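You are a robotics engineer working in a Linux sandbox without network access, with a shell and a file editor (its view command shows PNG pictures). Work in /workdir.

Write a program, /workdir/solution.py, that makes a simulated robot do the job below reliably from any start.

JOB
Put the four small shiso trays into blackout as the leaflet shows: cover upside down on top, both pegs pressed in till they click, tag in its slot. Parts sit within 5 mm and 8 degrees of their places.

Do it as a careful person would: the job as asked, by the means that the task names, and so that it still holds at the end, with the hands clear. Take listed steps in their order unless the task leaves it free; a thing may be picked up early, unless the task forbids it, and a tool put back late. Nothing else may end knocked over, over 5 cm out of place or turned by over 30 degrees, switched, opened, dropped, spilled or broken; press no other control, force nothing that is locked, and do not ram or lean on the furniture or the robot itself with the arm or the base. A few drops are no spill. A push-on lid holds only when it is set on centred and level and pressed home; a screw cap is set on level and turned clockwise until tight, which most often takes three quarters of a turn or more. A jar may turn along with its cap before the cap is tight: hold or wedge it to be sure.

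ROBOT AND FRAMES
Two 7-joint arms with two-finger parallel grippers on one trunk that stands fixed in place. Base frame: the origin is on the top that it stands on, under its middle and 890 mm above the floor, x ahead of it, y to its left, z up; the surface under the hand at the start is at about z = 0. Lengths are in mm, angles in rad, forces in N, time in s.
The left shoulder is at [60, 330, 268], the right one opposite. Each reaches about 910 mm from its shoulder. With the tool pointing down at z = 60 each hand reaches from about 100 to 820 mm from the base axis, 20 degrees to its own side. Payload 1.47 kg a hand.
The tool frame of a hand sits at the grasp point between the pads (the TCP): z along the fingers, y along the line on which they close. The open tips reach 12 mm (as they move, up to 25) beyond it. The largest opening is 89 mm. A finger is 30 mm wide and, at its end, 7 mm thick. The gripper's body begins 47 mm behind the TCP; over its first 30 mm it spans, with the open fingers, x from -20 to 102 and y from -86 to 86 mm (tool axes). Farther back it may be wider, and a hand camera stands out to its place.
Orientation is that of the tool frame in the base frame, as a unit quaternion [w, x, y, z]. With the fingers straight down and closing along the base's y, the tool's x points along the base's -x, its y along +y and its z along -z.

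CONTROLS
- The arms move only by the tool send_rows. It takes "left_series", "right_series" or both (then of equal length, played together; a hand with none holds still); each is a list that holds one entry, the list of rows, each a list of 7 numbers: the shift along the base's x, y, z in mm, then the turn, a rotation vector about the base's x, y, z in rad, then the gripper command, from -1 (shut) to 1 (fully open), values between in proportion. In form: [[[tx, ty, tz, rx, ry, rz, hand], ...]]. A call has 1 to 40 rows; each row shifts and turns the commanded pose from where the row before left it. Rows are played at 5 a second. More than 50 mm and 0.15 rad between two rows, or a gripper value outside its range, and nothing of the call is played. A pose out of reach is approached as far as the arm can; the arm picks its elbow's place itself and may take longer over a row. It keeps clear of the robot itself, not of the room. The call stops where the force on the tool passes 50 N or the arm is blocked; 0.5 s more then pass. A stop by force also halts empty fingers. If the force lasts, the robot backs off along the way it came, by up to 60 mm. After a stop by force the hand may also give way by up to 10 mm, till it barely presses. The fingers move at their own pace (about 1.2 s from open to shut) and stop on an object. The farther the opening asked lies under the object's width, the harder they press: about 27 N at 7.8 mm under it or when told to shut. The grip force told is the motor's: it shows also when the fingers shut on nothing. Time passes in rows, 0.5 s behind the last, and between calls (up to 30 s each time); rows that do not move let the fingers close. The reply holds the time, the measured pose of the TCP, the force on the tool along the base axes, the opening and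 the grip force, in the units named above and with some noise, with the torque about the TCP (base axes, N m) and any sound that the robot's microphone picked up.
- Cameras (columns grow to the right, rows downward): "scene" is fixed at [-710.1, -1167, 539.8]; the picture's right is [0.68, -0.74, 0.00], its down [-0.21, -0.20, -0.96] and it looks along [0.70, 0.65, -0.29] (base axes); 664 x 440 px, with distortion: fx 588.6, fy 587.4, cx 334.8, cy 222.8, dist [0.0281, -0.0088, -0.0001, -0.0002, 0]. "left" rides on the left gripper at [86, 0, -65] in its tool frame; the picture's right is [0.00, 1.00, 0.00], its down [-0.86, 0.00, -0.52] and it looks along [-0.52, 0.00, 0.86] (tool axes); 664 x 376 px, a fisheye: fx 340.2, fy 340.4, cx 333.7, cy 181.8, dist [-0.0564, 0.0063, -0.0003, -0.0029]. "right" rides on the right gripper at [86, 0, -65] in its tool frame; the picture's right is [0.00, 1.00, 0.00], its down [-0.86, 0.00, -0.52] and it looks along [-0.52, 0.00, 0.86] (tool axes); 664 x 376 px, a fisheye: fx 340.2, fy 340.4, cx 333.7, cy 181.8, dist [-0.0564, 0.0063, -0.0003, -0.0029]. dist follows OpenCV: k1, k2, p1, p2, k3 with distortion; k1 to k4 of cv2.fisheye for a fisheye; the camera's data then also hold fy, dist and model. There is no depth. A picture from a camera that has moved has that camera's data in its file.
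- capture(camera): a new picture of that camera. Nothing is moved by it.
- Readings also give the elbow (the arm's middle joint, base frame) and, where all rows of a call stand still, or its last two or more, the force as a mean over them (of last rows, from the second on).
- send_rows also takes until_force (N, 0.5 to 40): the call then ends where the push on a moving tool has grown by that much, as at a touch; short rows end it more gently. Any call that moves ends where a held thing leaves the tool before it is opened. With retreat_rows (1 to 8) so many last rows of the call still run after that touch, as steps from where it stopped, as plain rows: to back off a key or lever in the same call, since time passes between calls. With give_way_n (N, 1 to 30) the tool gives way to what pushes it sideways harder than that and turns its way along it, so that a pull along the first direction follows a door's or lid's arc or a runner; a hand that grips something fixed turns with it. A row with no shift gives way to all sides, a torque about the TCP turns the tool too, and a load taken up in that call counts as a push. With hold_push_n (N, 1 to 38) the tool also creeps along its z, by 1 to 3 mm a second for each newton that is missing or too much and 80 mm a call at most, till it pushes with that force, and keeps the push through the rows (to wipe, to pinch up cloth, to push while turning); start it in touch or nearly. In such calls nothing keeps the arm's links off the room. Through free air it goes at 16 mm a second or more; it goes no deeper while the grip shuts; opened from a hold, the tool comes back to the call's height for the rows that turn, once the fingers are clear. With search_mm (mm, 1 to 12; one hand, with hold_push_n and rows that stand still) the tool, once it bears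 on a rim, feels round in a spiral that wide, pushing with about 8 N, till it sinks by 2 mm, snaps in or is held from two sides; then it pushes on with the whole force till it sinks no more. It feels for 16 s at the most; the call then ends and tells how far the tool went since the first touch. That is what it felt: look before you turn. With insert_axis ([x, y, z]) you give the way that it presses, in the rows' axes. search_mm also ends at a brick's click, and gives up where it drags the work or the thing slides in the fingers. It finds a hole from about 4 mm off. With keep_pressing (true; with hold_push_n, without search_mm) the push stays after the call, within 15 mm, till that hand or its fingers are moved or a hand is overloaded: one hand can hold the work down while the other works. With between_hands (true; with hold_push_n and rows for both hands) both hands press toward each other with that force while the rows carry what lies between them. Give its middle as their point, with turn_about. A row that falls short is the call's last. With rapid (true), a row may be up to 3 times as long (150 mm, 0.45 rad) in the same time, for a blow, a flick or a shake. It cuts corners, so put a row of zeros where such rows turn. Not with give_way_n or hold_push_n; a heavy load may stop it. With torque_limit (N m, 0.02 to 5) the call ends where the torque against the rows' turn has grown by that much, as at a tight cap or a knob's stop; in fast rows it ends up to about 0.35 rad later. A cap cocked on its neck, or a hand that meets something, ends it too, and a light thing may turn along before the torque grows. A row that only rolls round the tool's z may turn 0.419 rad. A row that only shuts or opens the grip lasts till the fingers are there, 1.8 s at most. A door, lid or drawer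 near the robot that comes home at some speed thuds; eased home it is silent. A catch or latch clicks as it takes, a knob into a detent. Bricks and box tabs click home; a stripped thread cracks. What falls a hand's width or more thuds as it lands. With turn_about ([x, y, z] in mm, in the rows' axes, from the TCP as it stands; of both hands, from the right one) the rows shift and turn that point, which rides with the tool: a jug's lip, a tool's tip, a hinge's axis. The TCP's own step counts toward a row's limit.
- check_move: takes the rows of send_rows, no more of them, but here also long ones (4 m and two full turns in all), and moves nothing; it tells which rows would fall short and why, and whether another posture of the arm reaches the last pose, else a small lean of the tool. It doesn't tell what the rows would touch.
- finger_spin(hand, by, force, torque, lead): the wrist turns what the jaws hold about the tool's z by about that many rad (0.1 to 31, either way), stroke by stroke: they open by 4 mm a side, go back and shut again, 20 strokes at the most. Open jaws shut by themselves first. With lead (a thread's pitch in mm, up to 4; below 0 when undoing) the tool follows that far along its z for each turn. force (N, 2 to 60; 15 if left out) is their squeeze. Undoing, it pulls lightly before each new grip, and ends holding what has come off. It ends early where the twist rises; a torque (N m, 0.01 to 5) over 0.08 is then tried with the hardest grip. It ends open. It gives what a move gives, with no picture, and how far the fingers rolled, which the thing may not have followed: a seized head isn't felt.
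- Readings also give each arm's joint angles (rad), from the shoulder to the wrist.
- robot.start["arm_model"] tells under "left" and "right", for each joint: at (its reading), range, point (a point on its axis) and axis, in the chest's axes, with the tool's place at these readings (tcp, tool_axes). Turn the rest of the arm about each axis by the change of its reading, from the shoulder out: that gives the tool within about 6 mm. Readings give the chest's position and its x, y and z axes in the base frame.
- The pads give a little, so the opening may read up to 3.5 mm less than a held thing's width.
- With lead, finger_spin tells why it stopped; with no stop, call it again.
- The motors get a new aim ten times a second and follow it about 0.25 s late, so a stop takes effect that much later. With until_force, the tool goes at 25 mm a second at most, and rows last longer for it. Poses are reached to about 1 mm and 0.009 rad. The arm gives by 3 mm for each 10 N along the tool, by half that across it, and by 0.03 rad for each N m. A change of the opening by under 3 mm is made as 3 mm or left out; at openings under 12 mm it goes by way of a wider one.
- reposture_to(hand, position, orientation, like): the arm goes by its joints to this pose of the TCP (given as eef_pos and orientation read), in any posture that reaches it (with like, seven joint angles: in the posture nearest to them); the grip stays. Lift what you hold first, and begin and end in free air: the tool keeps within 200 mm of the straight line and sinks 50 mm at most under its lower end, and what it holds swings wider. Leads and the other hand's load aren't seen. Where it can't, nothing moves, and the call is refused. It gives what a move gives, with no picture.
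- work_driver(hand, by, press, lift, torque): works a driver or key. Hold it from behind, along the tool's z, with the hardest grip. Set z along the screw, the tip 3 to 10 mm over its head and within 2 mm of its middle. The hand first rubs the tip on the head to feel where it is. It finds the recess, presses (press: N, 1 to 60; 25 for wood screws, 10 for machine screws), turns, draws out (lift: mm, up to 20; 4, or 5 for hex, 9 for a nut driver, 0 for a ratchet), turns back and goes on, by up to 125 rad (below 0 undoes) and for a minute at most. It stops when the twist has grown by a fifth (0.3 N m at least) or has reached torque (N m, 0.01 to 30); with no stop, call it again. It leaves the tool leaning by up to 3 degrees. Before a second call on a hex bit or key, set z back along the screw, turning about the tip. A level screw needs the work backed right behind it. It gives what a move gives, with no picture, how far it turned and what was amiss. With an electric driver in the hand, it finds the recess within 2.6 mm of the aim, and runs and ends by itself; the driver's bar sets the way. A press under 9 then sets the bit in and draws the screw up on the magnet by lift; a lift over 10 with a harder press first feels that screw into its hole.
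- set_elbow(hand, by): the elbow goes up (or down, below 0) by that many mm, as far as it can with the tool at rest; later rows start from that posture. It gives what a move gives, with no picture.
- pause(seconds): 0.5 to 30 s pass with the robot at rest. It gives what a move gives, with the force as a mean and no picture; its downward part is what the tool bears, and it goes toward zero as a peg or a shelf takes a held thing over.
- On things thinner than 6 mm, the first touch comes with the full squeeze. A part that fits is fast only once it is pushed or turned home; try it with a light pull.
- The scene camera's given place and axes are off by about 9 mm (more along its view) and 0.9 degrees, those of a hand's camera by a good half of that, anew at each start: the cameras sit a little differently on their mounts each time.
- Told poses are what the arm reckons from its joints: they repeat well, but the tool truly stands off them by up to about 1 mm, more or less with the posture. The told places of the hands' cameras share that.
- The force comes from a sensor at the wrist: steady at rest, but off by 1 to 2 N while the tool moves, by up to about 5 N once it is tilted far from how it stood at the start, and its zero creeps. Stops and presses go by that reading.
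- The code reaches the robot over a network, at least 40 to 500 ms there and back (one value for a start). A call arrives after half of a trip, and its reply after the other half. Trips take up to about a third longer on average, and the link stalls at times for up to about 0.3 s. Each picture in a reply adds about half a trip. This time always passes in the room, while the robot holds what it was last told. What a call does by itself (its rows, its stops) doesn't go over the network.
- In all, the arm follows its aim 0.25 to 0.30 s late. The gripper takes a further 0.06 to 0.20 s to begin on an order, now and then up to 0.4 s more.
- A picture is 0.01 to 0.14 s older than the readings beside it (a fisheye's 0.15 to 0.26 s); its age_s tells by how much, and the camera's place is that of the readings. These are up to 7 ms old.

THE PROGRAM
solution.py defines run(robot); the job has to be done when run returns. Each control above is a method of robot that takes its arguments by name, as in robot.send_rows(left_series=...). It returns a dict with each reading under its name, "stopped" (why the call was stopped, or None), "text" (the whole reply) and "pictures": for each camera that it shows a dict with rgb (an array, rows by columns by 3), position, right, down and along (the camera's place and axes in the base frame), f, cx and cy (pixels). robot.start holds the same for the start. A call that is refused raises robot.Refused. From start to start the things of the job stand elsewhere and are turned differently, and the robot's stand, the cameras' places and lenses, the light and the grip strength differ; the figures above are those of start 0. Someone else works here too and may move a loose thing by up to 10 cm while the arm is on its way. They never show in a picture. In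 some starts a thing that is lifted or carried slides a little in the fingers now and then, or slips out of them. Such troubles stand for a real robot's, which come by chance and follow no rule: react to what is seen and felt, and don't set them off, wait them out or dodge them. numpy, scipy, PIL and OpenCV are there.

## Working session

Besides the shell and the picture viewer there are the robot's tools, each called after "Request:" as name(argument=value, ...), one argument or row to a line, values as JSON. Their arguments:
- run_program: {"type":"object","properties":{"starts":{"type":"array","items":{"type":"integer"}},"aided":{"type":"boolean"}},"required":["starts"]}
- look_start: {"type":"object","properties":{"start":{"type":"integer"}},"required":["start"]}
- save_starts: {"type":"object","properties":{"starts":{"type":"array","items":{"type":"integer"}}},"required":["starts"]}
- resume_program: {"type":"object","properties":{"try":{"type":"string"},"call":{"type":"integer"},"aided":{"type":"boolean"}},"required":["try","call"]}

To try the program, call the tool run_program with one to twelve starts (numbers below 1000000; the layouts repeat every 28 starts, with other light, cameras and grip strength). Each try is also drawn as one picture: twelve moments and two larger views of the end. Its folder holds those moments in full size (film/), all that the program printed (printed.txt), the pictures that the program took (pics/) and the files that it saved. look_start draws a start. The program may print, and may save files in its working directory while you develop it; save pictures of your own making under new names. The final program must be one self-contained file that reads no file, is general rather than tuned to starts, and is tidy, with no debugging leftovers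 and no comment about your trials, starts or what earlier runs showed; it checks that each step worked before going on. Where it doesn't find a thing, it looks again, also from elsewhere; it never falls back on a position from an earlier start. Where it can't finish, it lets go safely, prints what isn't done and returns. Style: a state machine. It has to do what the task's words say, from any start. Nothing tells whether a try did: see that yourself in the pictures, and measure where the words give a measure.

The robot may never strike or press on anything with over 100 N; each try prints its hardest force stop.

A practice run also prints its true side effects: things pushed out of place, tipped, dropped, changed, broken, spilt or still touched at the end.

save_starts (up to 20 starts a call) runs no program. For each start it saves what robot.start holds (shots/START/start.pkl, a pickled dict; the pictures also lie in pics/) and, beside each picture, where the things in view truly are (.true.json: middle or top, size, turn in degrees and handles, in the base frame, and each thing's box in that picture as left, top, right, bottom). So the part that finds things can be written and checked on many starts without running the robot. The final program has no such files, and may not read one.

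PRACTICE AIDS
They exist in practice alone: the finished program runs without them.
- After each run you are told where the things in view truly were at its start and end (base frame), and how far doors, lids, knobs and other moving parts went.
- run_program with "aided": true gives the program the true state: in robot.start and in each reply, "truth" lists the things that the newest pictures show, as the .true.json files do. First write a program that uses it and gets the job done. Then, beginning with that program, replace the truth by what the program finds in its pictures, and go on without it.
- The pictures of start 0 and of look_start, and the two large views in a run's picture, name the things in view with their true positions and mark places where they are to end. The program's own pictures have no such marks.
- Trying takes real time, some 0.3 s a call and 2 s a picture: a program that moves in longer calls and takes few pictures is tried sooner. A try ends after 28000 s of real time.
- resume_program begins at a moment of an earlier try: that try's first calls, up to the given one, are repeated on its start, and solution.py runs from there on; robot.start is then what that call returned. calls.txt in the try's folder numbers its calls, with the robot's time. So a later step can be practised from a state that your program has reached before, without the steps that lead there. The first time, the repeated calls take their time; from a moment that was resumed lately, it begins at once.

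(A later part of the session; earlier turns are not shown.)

```bash
cd /workdir && ls -R src tools && cat src/a_head.py
```

```text
src:
a_head.py
b_arm.py

tools:
ba.py
base.py
base2.py
cam.py
cm.py
dev.py
g.py
kin0.py
leaf.py
m1.py
mk.sh
mont.py
summ.py
"""Blackout set: four shiso trays into the watering tray, the cover upside down on top,
two pegs pressed home and the crop tag in its slot.

Lengths are in mm and angles in rad. A pose is a pair (position, rotation matrix) in the base frame.
"""
import itertools

import cv2
import numpy as np
from scipy.optimize import least_squares
from scipy.spatial.transform import Rotation

DEG = np.pi / 180
X, Y, Z = np.eye(3)
DOWN = np.diag([-1.0, 1.0, -1.0])
SIDES = ("left", "right")


class Trouble(Exception):
    """A step did not work; the state machine decides how to go on."""


class Unreachable(Trouble):
    """No clear way was found for a move."""


# ---------------------------------------------------------------- geometry

def vec(*values):
    return np.array(values, float)


def unit(v):
    return v / np.linalg.norm(v, axis=-1, keepdims=True)


def turn(rotvec):
    return Rotation.from_rotvec(rotvec).as_matrix()


def rotvec(matrix):
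    return Rotation.from_matrix(matrix).as_rotvec()


def heading(angle):
    return vec(np.cos(angle), np.sin(angle), 0)


def bearing(v):
    return np.arctan2(v[1], v[0])


def wrap(angle, period=2 * np.pi):
    return (angle + period / 2) % period - period / 2


def tool_axes(along, closing):
    """Tool orientation whose fingers point `along` and close along `closing`."""
    z = unit(along)
    y = unit(closing - z * (closing @ z))
    return np.column_stack([np.cross(y, z), y, z])


def pointing_down(yaw):
    return turn(Z * yaw) @ DOWN


def compose(a, b):
    return a[0] + a[1] @ b[0], a[1] @ b[1]


def inverse(a):
    return -a[1].T @ a[0], a[1].T


def shifted(pose, offset):
    return pose[0] + offset, pose[1]


def between(a, b, step, angle):
    """Evenly spaced poses after `a` up to `b`."""
    shift, spin = b[0] - a[0], rotvec(b[1] @ a[1].T)
    n = int(max(1, np.ceil(np.linalg.norm(shift) / step), np.ceil(np.linalg.norm(spin) / angle)))
    return [(a[0] + shift * k / n, turn(spin * k / n) @ a[1]) for k in range(1, n + 1)]


class Box:
    """An obstacle: a box with rounded edges."""

    def __init__(self, centre, size, axes=np.eye(3), radius=0.0):
        self.centre, self.axes, self.radius = np.asarray(centre, float), axes, radius
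        self.half = np.maximum(np.asarray(size, float) / 2 - radius, 0)

    def distance(self, points):
        d = np.abs((points - self.centre) @ self.axes) - self.half
        return np.linalg.norm(np.maximum(d, 0), axis=-1) + np.minimum(d.max(-1), 0) - self.radius


def upright_box(xy, size, z0, z1, yaw=0.0, radius=0.0):
    return Box([xy[0], xy[1], (z0 + z1) / 2], [size[0], size[1], z1 - z0], turn(Z * yaw), radius)
```

```bash
cd /workdir && cat src/b_arm.py && cat tools/dev.py && cat exp.py && cat tools/mk.sh
```

```text
# ---------------------------------------------------------------- the robot

FULL_OPENING = 89.0
ROBOT_STAND = [Box([0, 0, 40], [130, 130, 140], radius=30), Box([-45, 0, 70], [190, 80, 50]),
               Box([-100, 0, 440], [50, 50, 800], turn(Y * -14 * DEG), 25)]


def tip_length(opening):
    """How far the finger tips stand beyond the TCP."""
    return float(np.interp(opening, [0, 16, 30, 50, 70, 89], [24.6, 25.2, 25, 23, 19, 12.5]))


def hand_spheres(opening):
    """The gripper as rows of (x, y, z, radius) in the tool frame."""
    tip, gap = tip_length(opening), opening / 2
    knuckle = np.interp(opening, [0, 40, 89], [47, 62, 77]), np.interp(opening, [0, 40, 89], [-46, -50, -68])
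    rows = []
    for s in (-1, 1):
        rows += [(x, s * (gap + 3.5), tip - z, 3.5) for x in np.linspace(-12, 12, 5) for z in (3.5, 9)]
        rows += [(x, s * (gap + 6.5), tip - z, 6.5) for x in (-9, 0, 9) for z in (17, 27, 37)]
        rows += [(x, s * (gap + 12), tip - 48, 10) for x in (-7, 7)]
        rows += [(0, s * knuckle[0], knuckle[1], 11), (0, s * (knuckle[0] + gap + 14) / 2, (knuckle[1] + tip - 48) / 2, 10)]
        rows += [(0, s * 33, -68, 26), (0, s * 24, -100, 33), (0, s * 14, -130, 38)]
    rows += [(0, 0, -68, 26), (0, 0, -170, 42), (0, 42, -165, 15), (-42, 0, -92, 21), (-42, 0, -112, 21),
             (90, 0, -79, 23), (60, 0, -103, 13)]
    return np.array(rows, float)


class Chain:
    """Kinematics of one arm; postures come as arrays of shape (n, 7)."""

    def __init__(self, start, side):
        model = start["arm_model"][side]
        chest = np.array(start["chest position"], float)
        self.at = np.array(model["at"])
        self.low, self.high = np.array(model["range"]).T
        self.points = np.array(model["point"]) + chest
        self.axes = unit(np.array(model["axis"]))
        self.tcp = np.array(model["tcp"]) + chest
        self.tool = Rotation.from_matrix(np.array(model["tool_axes"]).T).as_matrix()
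        self.skew = np.array([np.cross(np.eye(3), a) for a in self.axes])
        self.skew2 = self.skew @ self.skew
        self.base = self.points[0]

    def forward(self, q):
        """TCP, tool axes, joint axes and joint points."""
        n = len(q)
        rot, shift = np.tile(np.eye(3), (n, 1, 1)), np.zeros((n, 3))
        axes, points = np.empty((n, 7, 3)), np.empty((n, 7, 3))
        sin, ver = np.sin(q - self.at), 1 - np.cos(q - self.at)
        for i in range(7):
            axes[:, i], points[:, i] = rot @ self.axes[i], rot @ self.points[i] + shift
            rot = rot @ (np.eye(3) + sin[:, i, None, None] * self.skew[i] + ver[:, i, None, None] * self.skew2[i])
            shift = points[:, i] - rot @ self.points[i]
        return rot @ self.tcp + shift, rot @ self.tool, axes, points

    def pose(self, q):
        tcp, tool, _, _ = self.forward(q[None])
        return tcp[0], tool[0]

    def step(self, q, position, rotation, damping):
        """The smallest joint step toward a pose, and the error left before it."""
        tcp, tool, axes, points = self.forward(q)
        spin = Rotation.from_matrix(rotation @ tool.transpose(0, 2, 1)).as_rotvec()
        error = np.hstack([(position - tcp) / 300, spin])
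        jt = np.concatenate([np.cross(axes, tcp[:, None] - points) / 300, axes], 2)
        dq = (jt @ np.linalg.solve(jt.transpose(0, 2, 1) @ jt + damping * np.eye(6), error[..., None]))[..., 0]
        return dq / np.maximum(1, np.abs(dq).max(1) / 0.5)[:, None], np.linalg.norm(error, axis=1)

    def solve(self, position, rotation, rng):
        """Postures for n poses, each from a random guess, and which of them reach their pose."""
        q = rng.uniform(self.low * 0.85, self.high * 0.85, (len(position), 7))
        q[:, 1] *= 0.6
        q[:, 2] *= 0.5
        q[:, 3] = rng.uniform(1.0, 2.8, len(q))
        for _ in range(36):
            dq, error = self.step(q, position, rotation, 1e-3)
            q = np.clip(q + dq, self.low + 0.14, self.high - 0.12)
        return q, error < 2e-3

    def track(self, q, positions, rotations):
        """Follows paths of shape (steps, n, ...) as the controller does; gives the postures and which paths hold."""
        trace, good = [q], np.ones(len(q), bool)
        for position, rotation in zip(positions, rotations):
            for _ in range(3):
                dq, error = self.step(q, position, rotation, 1e-5)
                q = q + dq
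            good &= (error < 6e-3) & (np.abs(q - trace[-1]).max(1) < 0.6)
            trace.append(q)
        return np.array(trace), good

    def slack(self, q):
        return np.minimum(q - self.low, self.high - q).min(-1)

    def spheres(self, q, in_hand):
        """Centres (n, m, 3) and radii of the arm: 4 for the column, 4 upper arm, 5 forearm, 2 wrist, then `in_hand`."""
        tcp, tool, axes, p = self.forward(q)
        fore = unit(p[:, 4] - p[:, 3] - axes[:, 4] * ((p[:, 4] - p[:, 3]) * axes[:, 4]).sum(1, keepdims=True))
        crook = p[:, 3] + 60 * fore
        parts = [p[:, 0] - Z * h for h in (220, 150, 80, 0)]
        parts += [p[:, 1] + (p[:, 2] - p[:, 1]) * f for f in (0.25, 0.5, 0.75)] + [p[:, 3]]
        parts += [crook + (p[:, 4] - crook) * f for f in (0.2, 0.4, 0.6, 0.8, 1.0)]
        parts += [p[:, 6] - tool[:, :, 2] * h for h in (55, 100)]
        radii = [56, 52, 56, 72, 72, 62, 56, 72, 60, 48, 46, 54, 58, 48, 48]
        hand = tcp[:, None] + in_hand[:, :3] @ tool.transpose(0, 2, 1)
        return np.concatenate([np.stack(parts, 1), hand], 1), np.r_[radii, in_hand[:, 3]]


def sphere_gap(a, radii_a, b, radii_b):
    """Least gap between two sets of spheres, for each posture."""
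    square = (a * a).sum(-1)[..., :, None] + (b * b).sum(-1)[..., None, :] - 2 * a @ b.swapaxes(-1, -2)
    return (np.sqrt(np.maximum(square, 0)) - radii_a[:, None] - radii_b).min((-1, -2))


class Link:
    """The connection to the robot, with its newest readings."""

    def __init__(self, robot):
        self.robot, self.readings = robot, robot.start
        self.rng = np.random.default_rng(0)
        self.arms = {side: Arm(self, side) for side in SIDES}

    def call(self, name, **arguments):
        self.readings = getattr(self.robot, name)(**arguments)
        return self.readings


class Plan:
    """One way for an arm to follow a path: where it enters, and what that costs."""

    def __init__(self, arm, choice, path, postures, cost):
        self.arm, self.choice, self.path, self.cost = arm, choice, path, cost
        self.entry, self.exit = postures[0], postures[-1]


class Arm:
    """One arm: readings, collision-checked planning and moves."""

    def __init__(self, link, side):
        self.link, self.side = link, side
        self.chain = Chain(link.robot.start, side)
        self.asked = FULL_OPENING
        self.load = np.zeros((0, 4))

    def read(self, name):
        return np.array(self.link.readings[f"{self.side}_{name}"], float)

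    @property
    def pose(self):
        return self.read("eef_pos"), Rotation.from_quat(np.roll(self.read("orientation"), -1)).as_matrix()

    @property
    def posture(self):
        return self.read("joint angles")

    @property
    def opening(self):
        return float(self.read("gripper_width"))

    @property
    def force(self):
        return self.read("wrist_force")

    @property
    def other(self):
        return self.link.arms[SIDES[1 - SIDES.index(self.side)]]

    def shape(self, opening=None, load=None):
        return np.vstack([hand_spheres(self.opening if opening is None else opening), self.load if load is None else load])

    def body(self):
        """The spheres of the arm as it stands."""
        centres, radii = self.chain.spheres(self.posture[None], self.shape())
        return centres[0], radii

    def clearance(self, q, obstacles, shape, mind_other=True):
        """Room to spare for each posture; links and the hand's body are asked more room than the fingers."""
        centres, radii = self.chain.spheres(q, shape)
        moving, padded = centres[:, 4:], radii[4:] + np.clip(radii[4:] - 10, 0, 30) * 0.4
        room = (moving[..., 2] - padded).min(1) + 1.0
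        for box in obstacles + ROBOT_STAND:
            room = np.minimum(room, (box.distance(moving) - padded).min(1))
        coarse = np.flatnonzero(radii > 9)
        ends = coarse[coarse >= 13]
        room = np.minimum(room, sphere_gap(centres[:, ends], radii[ends], centres[:, :8], radii[:8]) + 4)
        room = np.minimum(room, sphere_gap(centres[:, 10:13], radii[10:13], centres[:, :4], radii[:4]) + 10)
        hand = coarse[coarse >= 15]
        room = np.minimum(room, sphere_gap(centres[:, hand], radii[hand], centres[:, 8:12], radii[8:12]) + 4)
        theirs, their_radii = self.other.body()
        keep = np.flatnonzero(their_radii > 9) if mind_other else np.arange(4)
        return np.minimum(room, sphere_gap(centres[:, coarse], radii[coarse], theirs[keep], their_radii[keep]) - 15)

    def plans(self, options, obstacles, opening=None, load=None, guesses=12, mind_other=True, from_here=False):
        """Ways to follow one of the options (choice, poses, penalty), cheapest first. All have as many poses."""
        if not options:
            return []
        counts = np.max([[len(between(a, b, 45, 0.2)) for a, b in zip(o[1], o[1][1:])] + [0] for o in options], 0)
        positions, rotations = [[o[1][0][0] for o in options]], [[o[1][0][1] for o in options]]
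        for leg, count in enumerate(counts[:-1]):
            (p0, r0), (p1, r1) = ([np.array([o[1][k][j] for o in options]) for j in (0, 1)] for k in (leg, leg + 1))
            spin = rotvec(r1 @ r0.transpose(0, 2, 1))
            for f in np.arange(1, count + 1) / count:
                positions.append(p0 + (p1 - p0) * f)
                rotations.append(turn(spin * f) @ r0)
        positions, rotations = np.array(positions), np.array(rotations)
        if from_here:
            index, q = np.arange(len(options)), np.tile(self.posture, (len(options), 1))
        else:
            index = np.flatnonzero(np.linalg.norm(positions - 247 * rotations[..., 2] - self.chain.base, axis=-1).max(0) < 730)
            index = np.repeat(index, guesses)
            if not len(index):
                return []
            q, solved = self.chain.solve(positions[0, index], rotations[0, index], self.link.rng)
            index, q = index[solved], q[solved]
        if not len(index):
            return []
        trace, good = self.chain.track(q, positions[1:, index], rotations[1:, index])
        slack = self.chain.slack(trace[1:] if from_here and len(trace) > 1 else trace).min(0)
        good &= (slack > (0.02 if from_here else 0.07)) & (trace[..., 3].min(0) > 0.4)
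        index, trace, slack = index[good], trace[:, good], slack[good]
        if not len(index):
            return []
        shape = self.shape(opening, load)
        room = np.min([self.clearance(q, obstacles, shape, mind_other) for q in trace[1 if from_here else 0:]], 0)
        elbow = np.min([self.chain.forward(q)[3][:, 3, 2] for q in trace[::3]], 0)
        cost = (np.array([options[i][2] for i in index]) + 4 * np.maximum(0, 0.35 - slack) + np.maximum(0, 520 - elbow) / 150
                + 0.12 * np.linalg.norm(trace[0] - self.posture, axis=1) + 0.15 * np.abs(trace[..., 4]).max(0)
                + 0.15 * np.abs(trace[..., 2]).max(0) + 2 * np.maximum(0, 0.9 - trace[..., 3].min(0))
                + 0.3 * np.abs(np.diff(trace, axis=0)).max((0, 2), initial=0) + np.maximum(0, 6 - room) / 6)
        order = [k for k in np.argsort(cost) if room[k] > 0]
        return [Plan(self, options[index[k]][0], options[index[k]][1], trace[:, k], cost[k]) for k in order]

    def route(self, goal, obstacles):
        """Postures that lead by straight joint moves from here to the goal, clear of the obstacles, or None."""
        here, shape = self.posture, self.shape()
        least = min(12.0, *(self.clearance(np.array([here, goal]), obstacles, shape) - 3))

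        def free(a, b):
            steps = np.linspace(a, b, 3 + int(np.abs(b - a).max() / 0.05))[1:-1]
            return self.clearance(steps, obstacles, shape).min() > least

        if free(here, goal):
            return [goal]
        rng = self.link.rng
        for spread in (0.3, 0.6, 1.0):
            vias = here + (goal - here) * rng.uniform(0.1, 0.9, (80, 1)) + rng.normal(0, spread, (80, 7))
            vias = np.clip(vias, self.chain.low + 0.15, self.chain.high - 0.15)
            vias = vias[(self.clearance(vias, obstacles, shape) > 25) & (self.chain.forward(vias)[0][:, 2] < 700)]
            length = np.linalg.norm(vias - here, axis=1) + np.linalg.norm(vias - goal, axis=1)
            for via in vias[np.argsort(length)[:25]]:
                if free(here, via) and free(via, goal):
                    return [via, goal]
        return None

    def reposture(self, goal, obstacles):
        """Goes to a posture by the joints, in pieces short enough to keep to the checked route."""
        stations = self.route(goal, obstacles)
        if stations is None:
            raise Unreachable(f"no free route for the {self.side} arm")
        for station in stations:
            here = self.posture
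            for q in np.linspace(here, station, 2 + int(np.abs(station - here).max() / 1.6))[1:]:
                position, rotation = self.chain.pose(q)
                orientation = np.roll(Rotation.from_matrix(rotation).as_quat(), 1)
                try:
                    reply = self.link.call("reposture_to", hand=self.side, position=position.tolist(),
                                           orientation=orientation.tolist(), like=q.tolist())
                except self.link.robot.Refused as refusal:
                    raise Unreachable(str(refusal))
                if reply["stopped"]:
                    raise Trouble(reply["stopped"])

    def rows(self, poses, step, angle):
        rows, last, command = [], self.pose, self.asked / FULL_OPENING * 2 - 1
        for target in poses:
            for pose in between(last, target, step, angle):
                rows.append([*(pose[0] - last[0]).tolist(), *rotvec(pose[1] @ last[1].T).tolist(), command])
                last = pose
        return rows

    def still(self, count):
        return [[0.0] * 6 + [self.asked / FULL_OPENING * 2 - 1]] * count

    def send(self, rows, **settings):
        return self.link.call("send_rows", **{f"{self.side}_series": [rows]}, **settings)

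    def in_reach(self, poses):
        """Asks the controller whether it can follow these poses."""
        rows = self.rows(poses, 4000, 1.5)
        return "fall short" not in self.link.robot.check_move(**{f"{self.side}_series": [rows]})["text"]

    def move(self, *poses, step=40.0, angle=0.14, exact=False):
        """Follows the poses in straight lines and checks that the tool arrived."""
        rows = self.rows(poses, step, angle) + self.still(2)
        for first in range(0, len(rows), 40):
            reply = self.send(rows[first:first + 40])
            if reply["stopped"]:
                raise Trouble(reply["stopped"])
        miss = np.linalg.norm(self.pose[0] - poses[-1][0]), np.linalg.norm(rotvec(self.pose[1] @ poses[-1][1].T))
        if miss[0] > 8 or miss[1] > 0.08:
            raise Unreachable(f"the {self.side} hand fell short by {miss[0]:.0f} mm")
        if exact and (miss[0] > 0.4 or miss[1] > 0.006):
            self.send(self.rows(poses[-1:], step, angle) + self.still(2))

    def feel(self, target, force, step=3.0):
        """Moves toward a pose till the push has grown by `force`; tells whether it touched."""
        rows = self.rows([target], step, 0.05)
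        for first in range(0, len(rows), 40):
            if self.send(rows[first:first + 40], until_force=force)["stopped"]:
                return True
        return False

    def grip(self, opening):
        self.asked = float(np.clip(opening, 0, FULL_OPENING))
        self.send(self.still(3))
        return self.opening

    def rest(self, seconds=0.5):
        self.link.call("pause", seconds=seconds)


# ---- dev helpers
import pickle, time
def truth(link,name):
    t=[t for t in link.readings['truth'] if name in t['name'] and 'trigger' not in t['name']]
    return t
def tshow(link,*names):
    for n in names:
        for a in truth(link,n): print('   TRUE',a['name'],a['centre'],a['yaw'],a['tilt'],a['foot_top_z'])
def show(arm,tag=''):
    r=arm.link.readings;h=arm.side
    snd=[l for l in r['text'].split('\n') if 'sound' in l or 'click' in l or 'thud' in l]
    print(tag,h,r['t'],r[h+'_eef_pos'],r['stopped'],'F',r[h+'_wrist_force'],'M',r[h+'_moment'],'w',r[h+'_gripper_width'],r[h+'_finger_force'],'q',np.round(r[h+'_joint angles'],2).tolist(),snd)
def true_obstacles(link):
    out=[]
    for t in link.robot.start['truth']:
        if 'trigger' in t['name'] or 'board' in t['name']: continue
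        if 'leaflet' in t['name']:
            out.append(Box(np.array(t['centre'])+[-48,0,0],[6,420,282],turn(Y*20*DEG))); out.append(Box(np.array(t['centre'])+[48,0,0],[100,420,265])); continue
        out.append(Box(t['centre'],t['size'],turn(Z*t['yaw']*DEG)))
    return out
_n=[0]
def snap(link,cam,name=None):
    link.call('pause',seconds=.5)
    r=link.robot.capture(camera=cam); r['state']=link.readings; _n[0]+=1
    pickle.dump(r,open(f'cap_{name or _n[0]}.pkl','wb')); 
    if 'truth' in r: link.readings=dict(link.readings,truth=r['truth'])
    return r
def dgo(arm,pose,obs,more=()):
    t=time.process_time()
    ps=arm.plans([(0,[pose,*more],0)],obs,guesses=40)
    for p in ps[:4]:
        try:
            arm.reposture(p.entry,obs); arm.move(pose); show(arm,f'go({time.process_time()-t:.1f}s)'); return True
        except Unreachable as e: print('unreach',e)
    print('NO WAY',arm.side,np.round(pose[0]),len(ps)); return False
def vpose(tgt,dist,yaw,pitch):
    R=turn(Z*yaw*DEG)@turn(Y*(31.2-pitch)*DEG)@DOWN
    cam=np.array(tgt,float)-R@np.array([-0.518,0,0.855])*dist
    return cam-R@np.array([86,0,-65.]),R
def dview(arm,obs,tgt,dist,yaw,pitch,name=None):
    if dgo(arm,vpose(tgt,dist,yaw,pitch),obs): return snap(arm.link,arm.side,name)
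def hook(o,s,flip,beta=45*DEG,d=20):
    t=np.cross(Z,o); along=-Z*np.cos(beta)-o*np.sin(beta)
    return o*115+t*s-Z*2+along*(d-25.2), tool_axes(along,o*flip)
def clamp(o,s,flip,gam=33*DEG,d=9):
    t=np.cross(Z,o); along=-o*np.cos(gam)+Z*np.sin(gam); close=o*np.sin(gam)+Z*np.cos(gam)
    return o*119+t*s-close*21+along*(d-24), tool_axes(along,close*flip)
def cover_spheres(grasp):
    pts=np.array([(x,y,-20) for x in np.linspace(-98,98,6) for y in np.linspace(-98,98,6)])
    ears=np.array([(0,134,-3),(0,-134,-3)])
    p,Rm=inverse(grasp)
    return np.vstack([np.c_[pts@Rm.T+p,np.full(len(pts),22)],np.c_[ears@Rm.T+p,[10,10]]])
def run(robot):
    link=Link(robot); L,R=link.arms['left'],link.arms['right']
    obs=true_obstacles(link); ob2=[b for b in obs if not(abs(b.centre[1]+580)<5)]
    C=(vec(276,-580,48),turn(Z*(89-90)*DEG))
    G=vec(340,-180,48)
    opts=[]
    for o in (X,-X):
      for flip in (1,-1):
        g=hook(o,0,flip); P=compose(C,g); along=P[1][:,2]
        for yaw in np.arange(-60,61,30):
          for pos in ([380,-450,210],[330,-420,210],[400,-350,240]):
            # hanging: o up, n toward heading(yaw+180)
            n=-heading(yaw*DEG); up=Z
            a=15*DEG; n,up=n*np.cos(a)+Z*np.sin(a),Z*np.cos(a)-n*np.sin(a)
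            Rc=np.column_stack([up,np.cross(n,up),n])@np.column_stack([o,np.cross(Z,o),Z]).T
            H=(vec(*pos),Rc)
            opts.append(((o,flip,H,g),[shifted(P,-along*60),P,shifted(P,Z*100),compose(H,g)],abs(yaw)/200))
    pa=R.plans(opts,ob2,opening=36)
    print(len(pa),[(round(p.cost,2),p.choice[0],p.choice[1],p.choice[2][0]) for p in pa[:3]])
    found=None
    for p in pa[:40]:
        o,flip,H,g=p.choice
        ob=max((Y,-Y),key=lambda v:(H[1]@v)[1])
        optb=[]
        for fb in (1,-1):
          for s in (40,-40):
            gb=clamp(ob,s,fb); P=compose(H,gb)
            F=(G+Y*14,np.column_stack([Y,np.cross(-Z,Y),-Z])@np.column_stack([ob,np.cross(Z,ob),Z]).T)
            E=compose(F,gb)
            optb.append(((gb,F),[shifted(P,-P[1][:,2]*70),P,shifted(E,Z*170),shifted(E,Z*1)],0))
        pb=L.plans(optb,[b for b in ob2 if b.half[2]>50],opening=60,mind_other=False)
        if pb: found=p,pb[0]; break
    p,pb=found; print(p.choice,p.cost,pb.cost,pb.path)
    o,flip,H,g=p.choice
    R.grip(36); R.reposture(p.entry,obs); R.move(p.path[0],p.path[1],step=20); show(R,'at')
    R.grip(0); show(R,'grip'); tshow(link,'cover')
    R.move(p.path[2],step=20); show(R,'lift'); snap(link,'right','a0'); tshow(link,'cover')
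    R.move(p.path[3],step=30); show(R,'hang'); snap(link,'right','a1'); tshow(link,'cover'); print('expect',H[0]-H[1][:,2]*20)
    R.load=cover_spheres(g)
    L.reposture(pb.entry,obs); L.move(pb.path[0]); show(L,'pre'); snap(link,'left','b0'); snap(link,'scene','s0');tshow(link,'cover')
    L.move(pb.path[1],step=15); show(L,'in'); snap(link,'left','b1')
    L.grip(0); show(L,'clamp'); show(R,'A'); tshow(link,'cover')
    R.grip(36); show(L,'alone'); snap(link,'left','b2'); tshow(link,'cover')
    P=R.pose; R.move(shifted(P,-P[1][:,2]*70)); R.load=R.load[:0]
    R.move(shifted(R.pose,vec(0,-120,100)))
    L.move(pb.path[2],step=30); show(L,'over'); snap(link,'left','b3'); tshow(link,'cover'); print('expect',pb.choice[1][0]+Z*190)
    L.rest(5); snap(link,'scene','s1'); tshow(link,'cover')
    L.move(shifted(pb.path[3],Z*25)); t=L.feel(shifted(pb.path[3],-Z*15),2.5,step=2); show(L,f'touch {t} {pb.path[3][0]}'); snap(link,'left','b4'); tshow(link,'cover','watering')
    L.grip(65); show(L,'open'); snap(link,'left','b5'); tshow(link,'cover','watering')
    P=L.pose; L.move(shifted(P,-P[1][:,2]*60),step=15); snap(link,'left','b6'); tshow(link,'cover','watering')
#!/bin/bash
# dev build: src + dev helpers + exp.py
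cd /workdir; cat src/[a-y]_*.py tools/dev.py ${1:-exp.py} > solution.py; python3 -c "import ast;ast.parse(open('solution.py').read())"
```

```bash
cd /workdir && ls runs/ runs/010_start3 && cat runs/010_start3/printed.txt && cat runs/010_start3/calls.txt | cut -c1-220 && cat tools/cm.py tools/cam.py
```

```text
runs/:
003_start4
004_start0
005_start0
006_start0
007_start3
008_start3
009_start3
010_start3

runs/010_start3:
calls.txt
cap_a0.pkl
cap_a1.pkl
cap_b0.pkl
cap_b1.pkl
cap_b2.pkl
cap_s0.pkl
film
film.png
pics
printed.txt
solution.py
198 [(np.float64(0.75), array([1., 0., 0.]), 1, array([ 330., -420.,  210.])), (np.float64(0.76), array([1., 0., 0.]), 1, array([ 380., -450.,  210.])), (np.float64(0.76), array([1., 0., 0.]), 1, array([ 400., -350.,  240.]))]
(array([1., 0., 0.]), 1, (array([ 330., -420.,  210.]), array([[ 2.24143868e-01, -5.00000000e-01, -8.36516304e-01],
       [ 1.29409523e-01,  8.66025404e-01, -4.82962913e-01],
       [ 9.65925826e-01,  2.77555756e-17,  2.58819045e-01]])), (array([118.67695526,   0.        ,   1.67695526]), array([[-0.        ,  0.70710678, -0.70710678],
       [ 1.        ,  0.        , -0.        ],
       [ 0.        , -0.70710678, -0.70710678]]))) 0.9600689392170167 0.9683065134403914 [(array([ 302.99971088, -229.07091956,  232.09683965]), array([[-0.22414387,  0.97388112, -0.03626415],
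       [-0.12940952, -0.06662446, -0.98935047],
       [-0.96592583, -0.21706392,  0.14096295]])), (array([ 300.46122049, -298.32545262,  241.9642465 ]), array([[-0.22414387,  0.97388112, -0.03626415],
       [-0.12940952, -0.06662446, -0.98935047],
       [-0.96592583, -0.21706392,  0.14096295]])), (array([300.        , -45.85736122, 243.78166745]), array([[ 1.        ,  0.        ,  0.        ],
       [ 0.        , -0.54463904, -0.83867057],
       [ 0.        ,  0.83867057, -0.54463904]])), (array([300.        , -45.85736122,  74.78166745]), array([[ 1.        ,  0.        ,  0.        ],
       [ 0.        , -0.54463904, -0.83867057],
       [ 0.        ,  0.83867057, -0.54463904]]))]
at right 8.7 [394.3, -581.9, 50.7] None F [0.0, -0.8, -0.6] M [0.06, 0.07, -0.07] w 35.6 0.1 q [-0.1, 0.7, -0.43, 1.74, -0.09, 1.46, -2.06] []
grip right 10.9 [394.4, -581.9, 50.4] None F [0.6, -0.6, -0.6] M [0.01, 0.03, -0.09] w 13.5 28.4 q [-0.1, 0.7, -0.43, 1.74, -0.09, 1.46, -2.05] []
   TRUE square cover tray [273.0, -580.0, 29.0] 89.0 1 [8.0, 51.0]
lift right 13.1 [394.9, -582.2, 150.2] None F [0.1, -0.2, -2.4] M [0.0, -0.1, -0.01] w 13.5 27.9 q [-0.09, 0.53, -0.45, 1.68, -0.15, 1.66, -2.09] []
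   TRUE square cover tray [273.0, -580.0, 128.0] 89.0 1 [106.0, 151.0]
hang right 17.9 [354.8, -405.9, 324.8] None F [0.1, -0.6, -1.6] M [0.12, 0.01, 0.04] w 13.5 27.7 q [0.05, -0.99, -0.42, 2.61, 0.01, 1.09, -2.35] []
   TRUE square cover tray [345.0, -412.0, 202.0] 120.0 75 [80.0, 323.0]
expect [ 346.73032607 -410.34074174  204.8236191 ]
pre left 26.1 [303.0, -228.9, 232.7] None F [-0.5, -0.1, -0.9] M [-0.14, 0.01, 0.07] w 88.8 0.1 q [0.67, 0.34, 0.27, 2.29, 2.4, 1.25, 0.5] []
   TRUE square cover tray [345.0, -412.0, 202.0] 120.0 75 [80.0, 323.0]
in left 31.5 [300.0, -298.5, 242.6] None F [-0.3, 0.2, -0.9] M [-0.14, -0.01, 0.04] w 88.8 0.0 q [0.74, 0.46, 0.31, 2.07, 2.48, 1.13, 0.48] []
clamp left 35.5 [301.0, -298.1, 242.3] None F [0.7, 1.8, -0.8] M [-0.07, 0.04, 0.35] w 50.5 26.6 q [0.74, 0.46, 0.31, 2.07, 2.48, 1.12, 0.48] []
A right 35.5 [354.3, -406.2, 324.7] None F [-1.4, -2.6, -0.7] M [0.1, 0.05, -0.03] w 13.5 27.9 q [0.05, -1.0, -0.42, 2.61, 0.01, 1.1, -2.35] []
   TRUE square cover tray [342.0, -413.0, 202.0] 120.0 75 [80.0, 324.0]
alone left 37.2 [300.1, -298.7, 242.3] None F [0.5, -0.2, -0.8] M [0.03, 0.08, 0.09] w 47.5 25.4 q [0.74, 0.46, 0.31, 2.07, 2.48, 1.12, 0.48] []
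   TRUE square cover tray [334.0, -420.0, 203.0] 115.0 75 [81.0, 324.0]
Traceback (most recent call last):
  File "solution.py", line 519, in run
    P=R.pose; R.move(shifted(P,-P[1][:,2]*70)); R.load=R.load[:0]
              ~~~~~~^^^^^^^^^^^^^^^^^^^^^^^^^^
  File "solution.py", line 400, in move
    raise Trouble(reply["stopped"])
<run_path>.Trouble: stopped in row 4 (left hand): the held thing left the tool; the commanded pose is now the measured one
1 3.3 s send_rows
2 5.3 s reposture_to
3 6.8 s reposture_to
4 8.7 s send_rows
5 10.9 s send_rows
6 13.1 s send_rows
7 14.3 s pause
8 14.6 s capture
9 17.9 s send_rows
10 19.1 s pause
11 19.3 s capture
12 22.1 s reposture_to
13 24.7 s reposture_to
14 26.1 s send_rows
15 27.3 s pause
16 27.6 s capture
17 28.9 s pause
18 29.2 s capture
19 31.5 s send_rows
20 32.7 s pause
21 33.0 s capture
22 35.5 s send_rows
23 37.2 s send_rows
24 38.5 s pause
25 38.7 s capture
26 40.2 s send_rows
import sys,pickle
from PIL import Image, ImageDraw
# usage: cm.py out cols scale run names...
out,cols,sc,run=sys.argv[1],int(sys.argv[2]),float(sys.argv[3]),sys.argv[4]
import glob
run=glob.glob(f'runs/{run}*')[0]
ims=[]
for n in sys.argv[5:]:
    try: r=pickle.load(open(f'{run}/cap_{n}.pkl','rb'))
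    except FileNotFoundError: continue
    c,p=list(r['pictures'].items())[0]
    im=Image.fromarray(p['rgb'])
    if c!='scene': im=im.rotate(180)
    im=im.resize((int(im.width*sc),int(im.height*sc)),Image.LANCZOS)
    ImageDraw.Draw(im).text((3,3),n,fill=(255,255,0)); ims.append(im)
w=max(i.width for i in ims);h=max(i.height for i in ims)
W=Image.new('RGB',(w*cols,h*((len(ims)+cols-1)//cols)))
for i,im in enumerate(ims): W.paste(im,(w*(i%cols),h*(i//cols)))
W.save(out)
import numpy as np, cv2
def project(p,P):
    P=np.asarray(P,float)-np.asarray(p['position'])
    M=np.array([p['right'],p['down'],p['along']])
    q=P@M.T
    d=p['dist']
    if p['model']=='fisheye':
        r=np.hypot(q[...,0],q[...,1])+1e-12
        th=np.arctan2(r,q[...,2]); t2=th*th
        td=th*(1+t2*(d[0]+t2*(d[1]+t2*(d[2]+t2*d[3]))))
        x,y=q[...,0]/r*td,q[...,1]/r*td
    else:
        x,y=q[...,0]/q[...,2],q[...,1]/q[...,2]; r2=x*x+y*y
        k=1+r2*(d[0]+r2*(d[1]+r2*d[4]))
        x,y=x*k+2*d[2]*x*y+d[3]*(r2+2*x*x),y*k+d[2]*(r2+2*y*y)+2*d[3]*x*y
    return np.stack([p['f']*x+p['cx'],p['fy']*y+p['cy']],-1)
def plane(p,o,u,v,w,h,res):
    a=(np.arange(int(w/res))+.5)*res-w/2; b=(np.arange(int(h/res))+.5)*res-h/2
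    P=np.asarray(o,float)+a[None,:,None]*np.asarray(u,float)+b[:,None,None]*np.asarray(v,float)
    m=project(p,P).astype(np.float32)
    return cv2.remap(p['rgb'],m[...,0],m[...,1],cv2.INTER_CUBIC)
def top(p,x,y,z,w,h,res): return plane(p,[x,y,z],[0,-1,0],[-1,0,0],w,h,res)
```

View /workdir/start0/pics/000_scene.png

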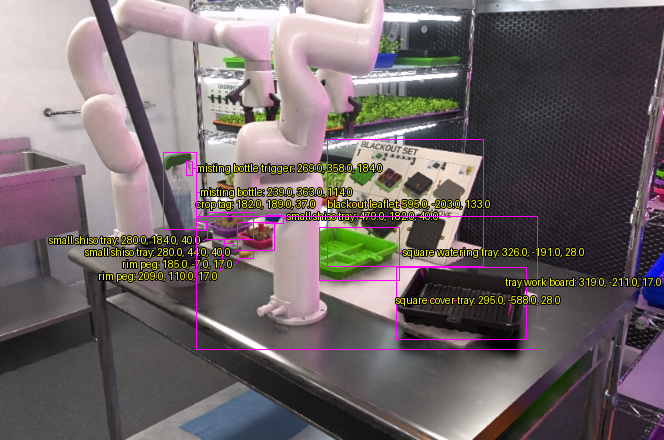

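```bash
cd /workdir && python3 tools/cm.py view/m.png 2 1.0 010 a0 a1 b0 b1 b2 s0
```

```text
(no output)
```

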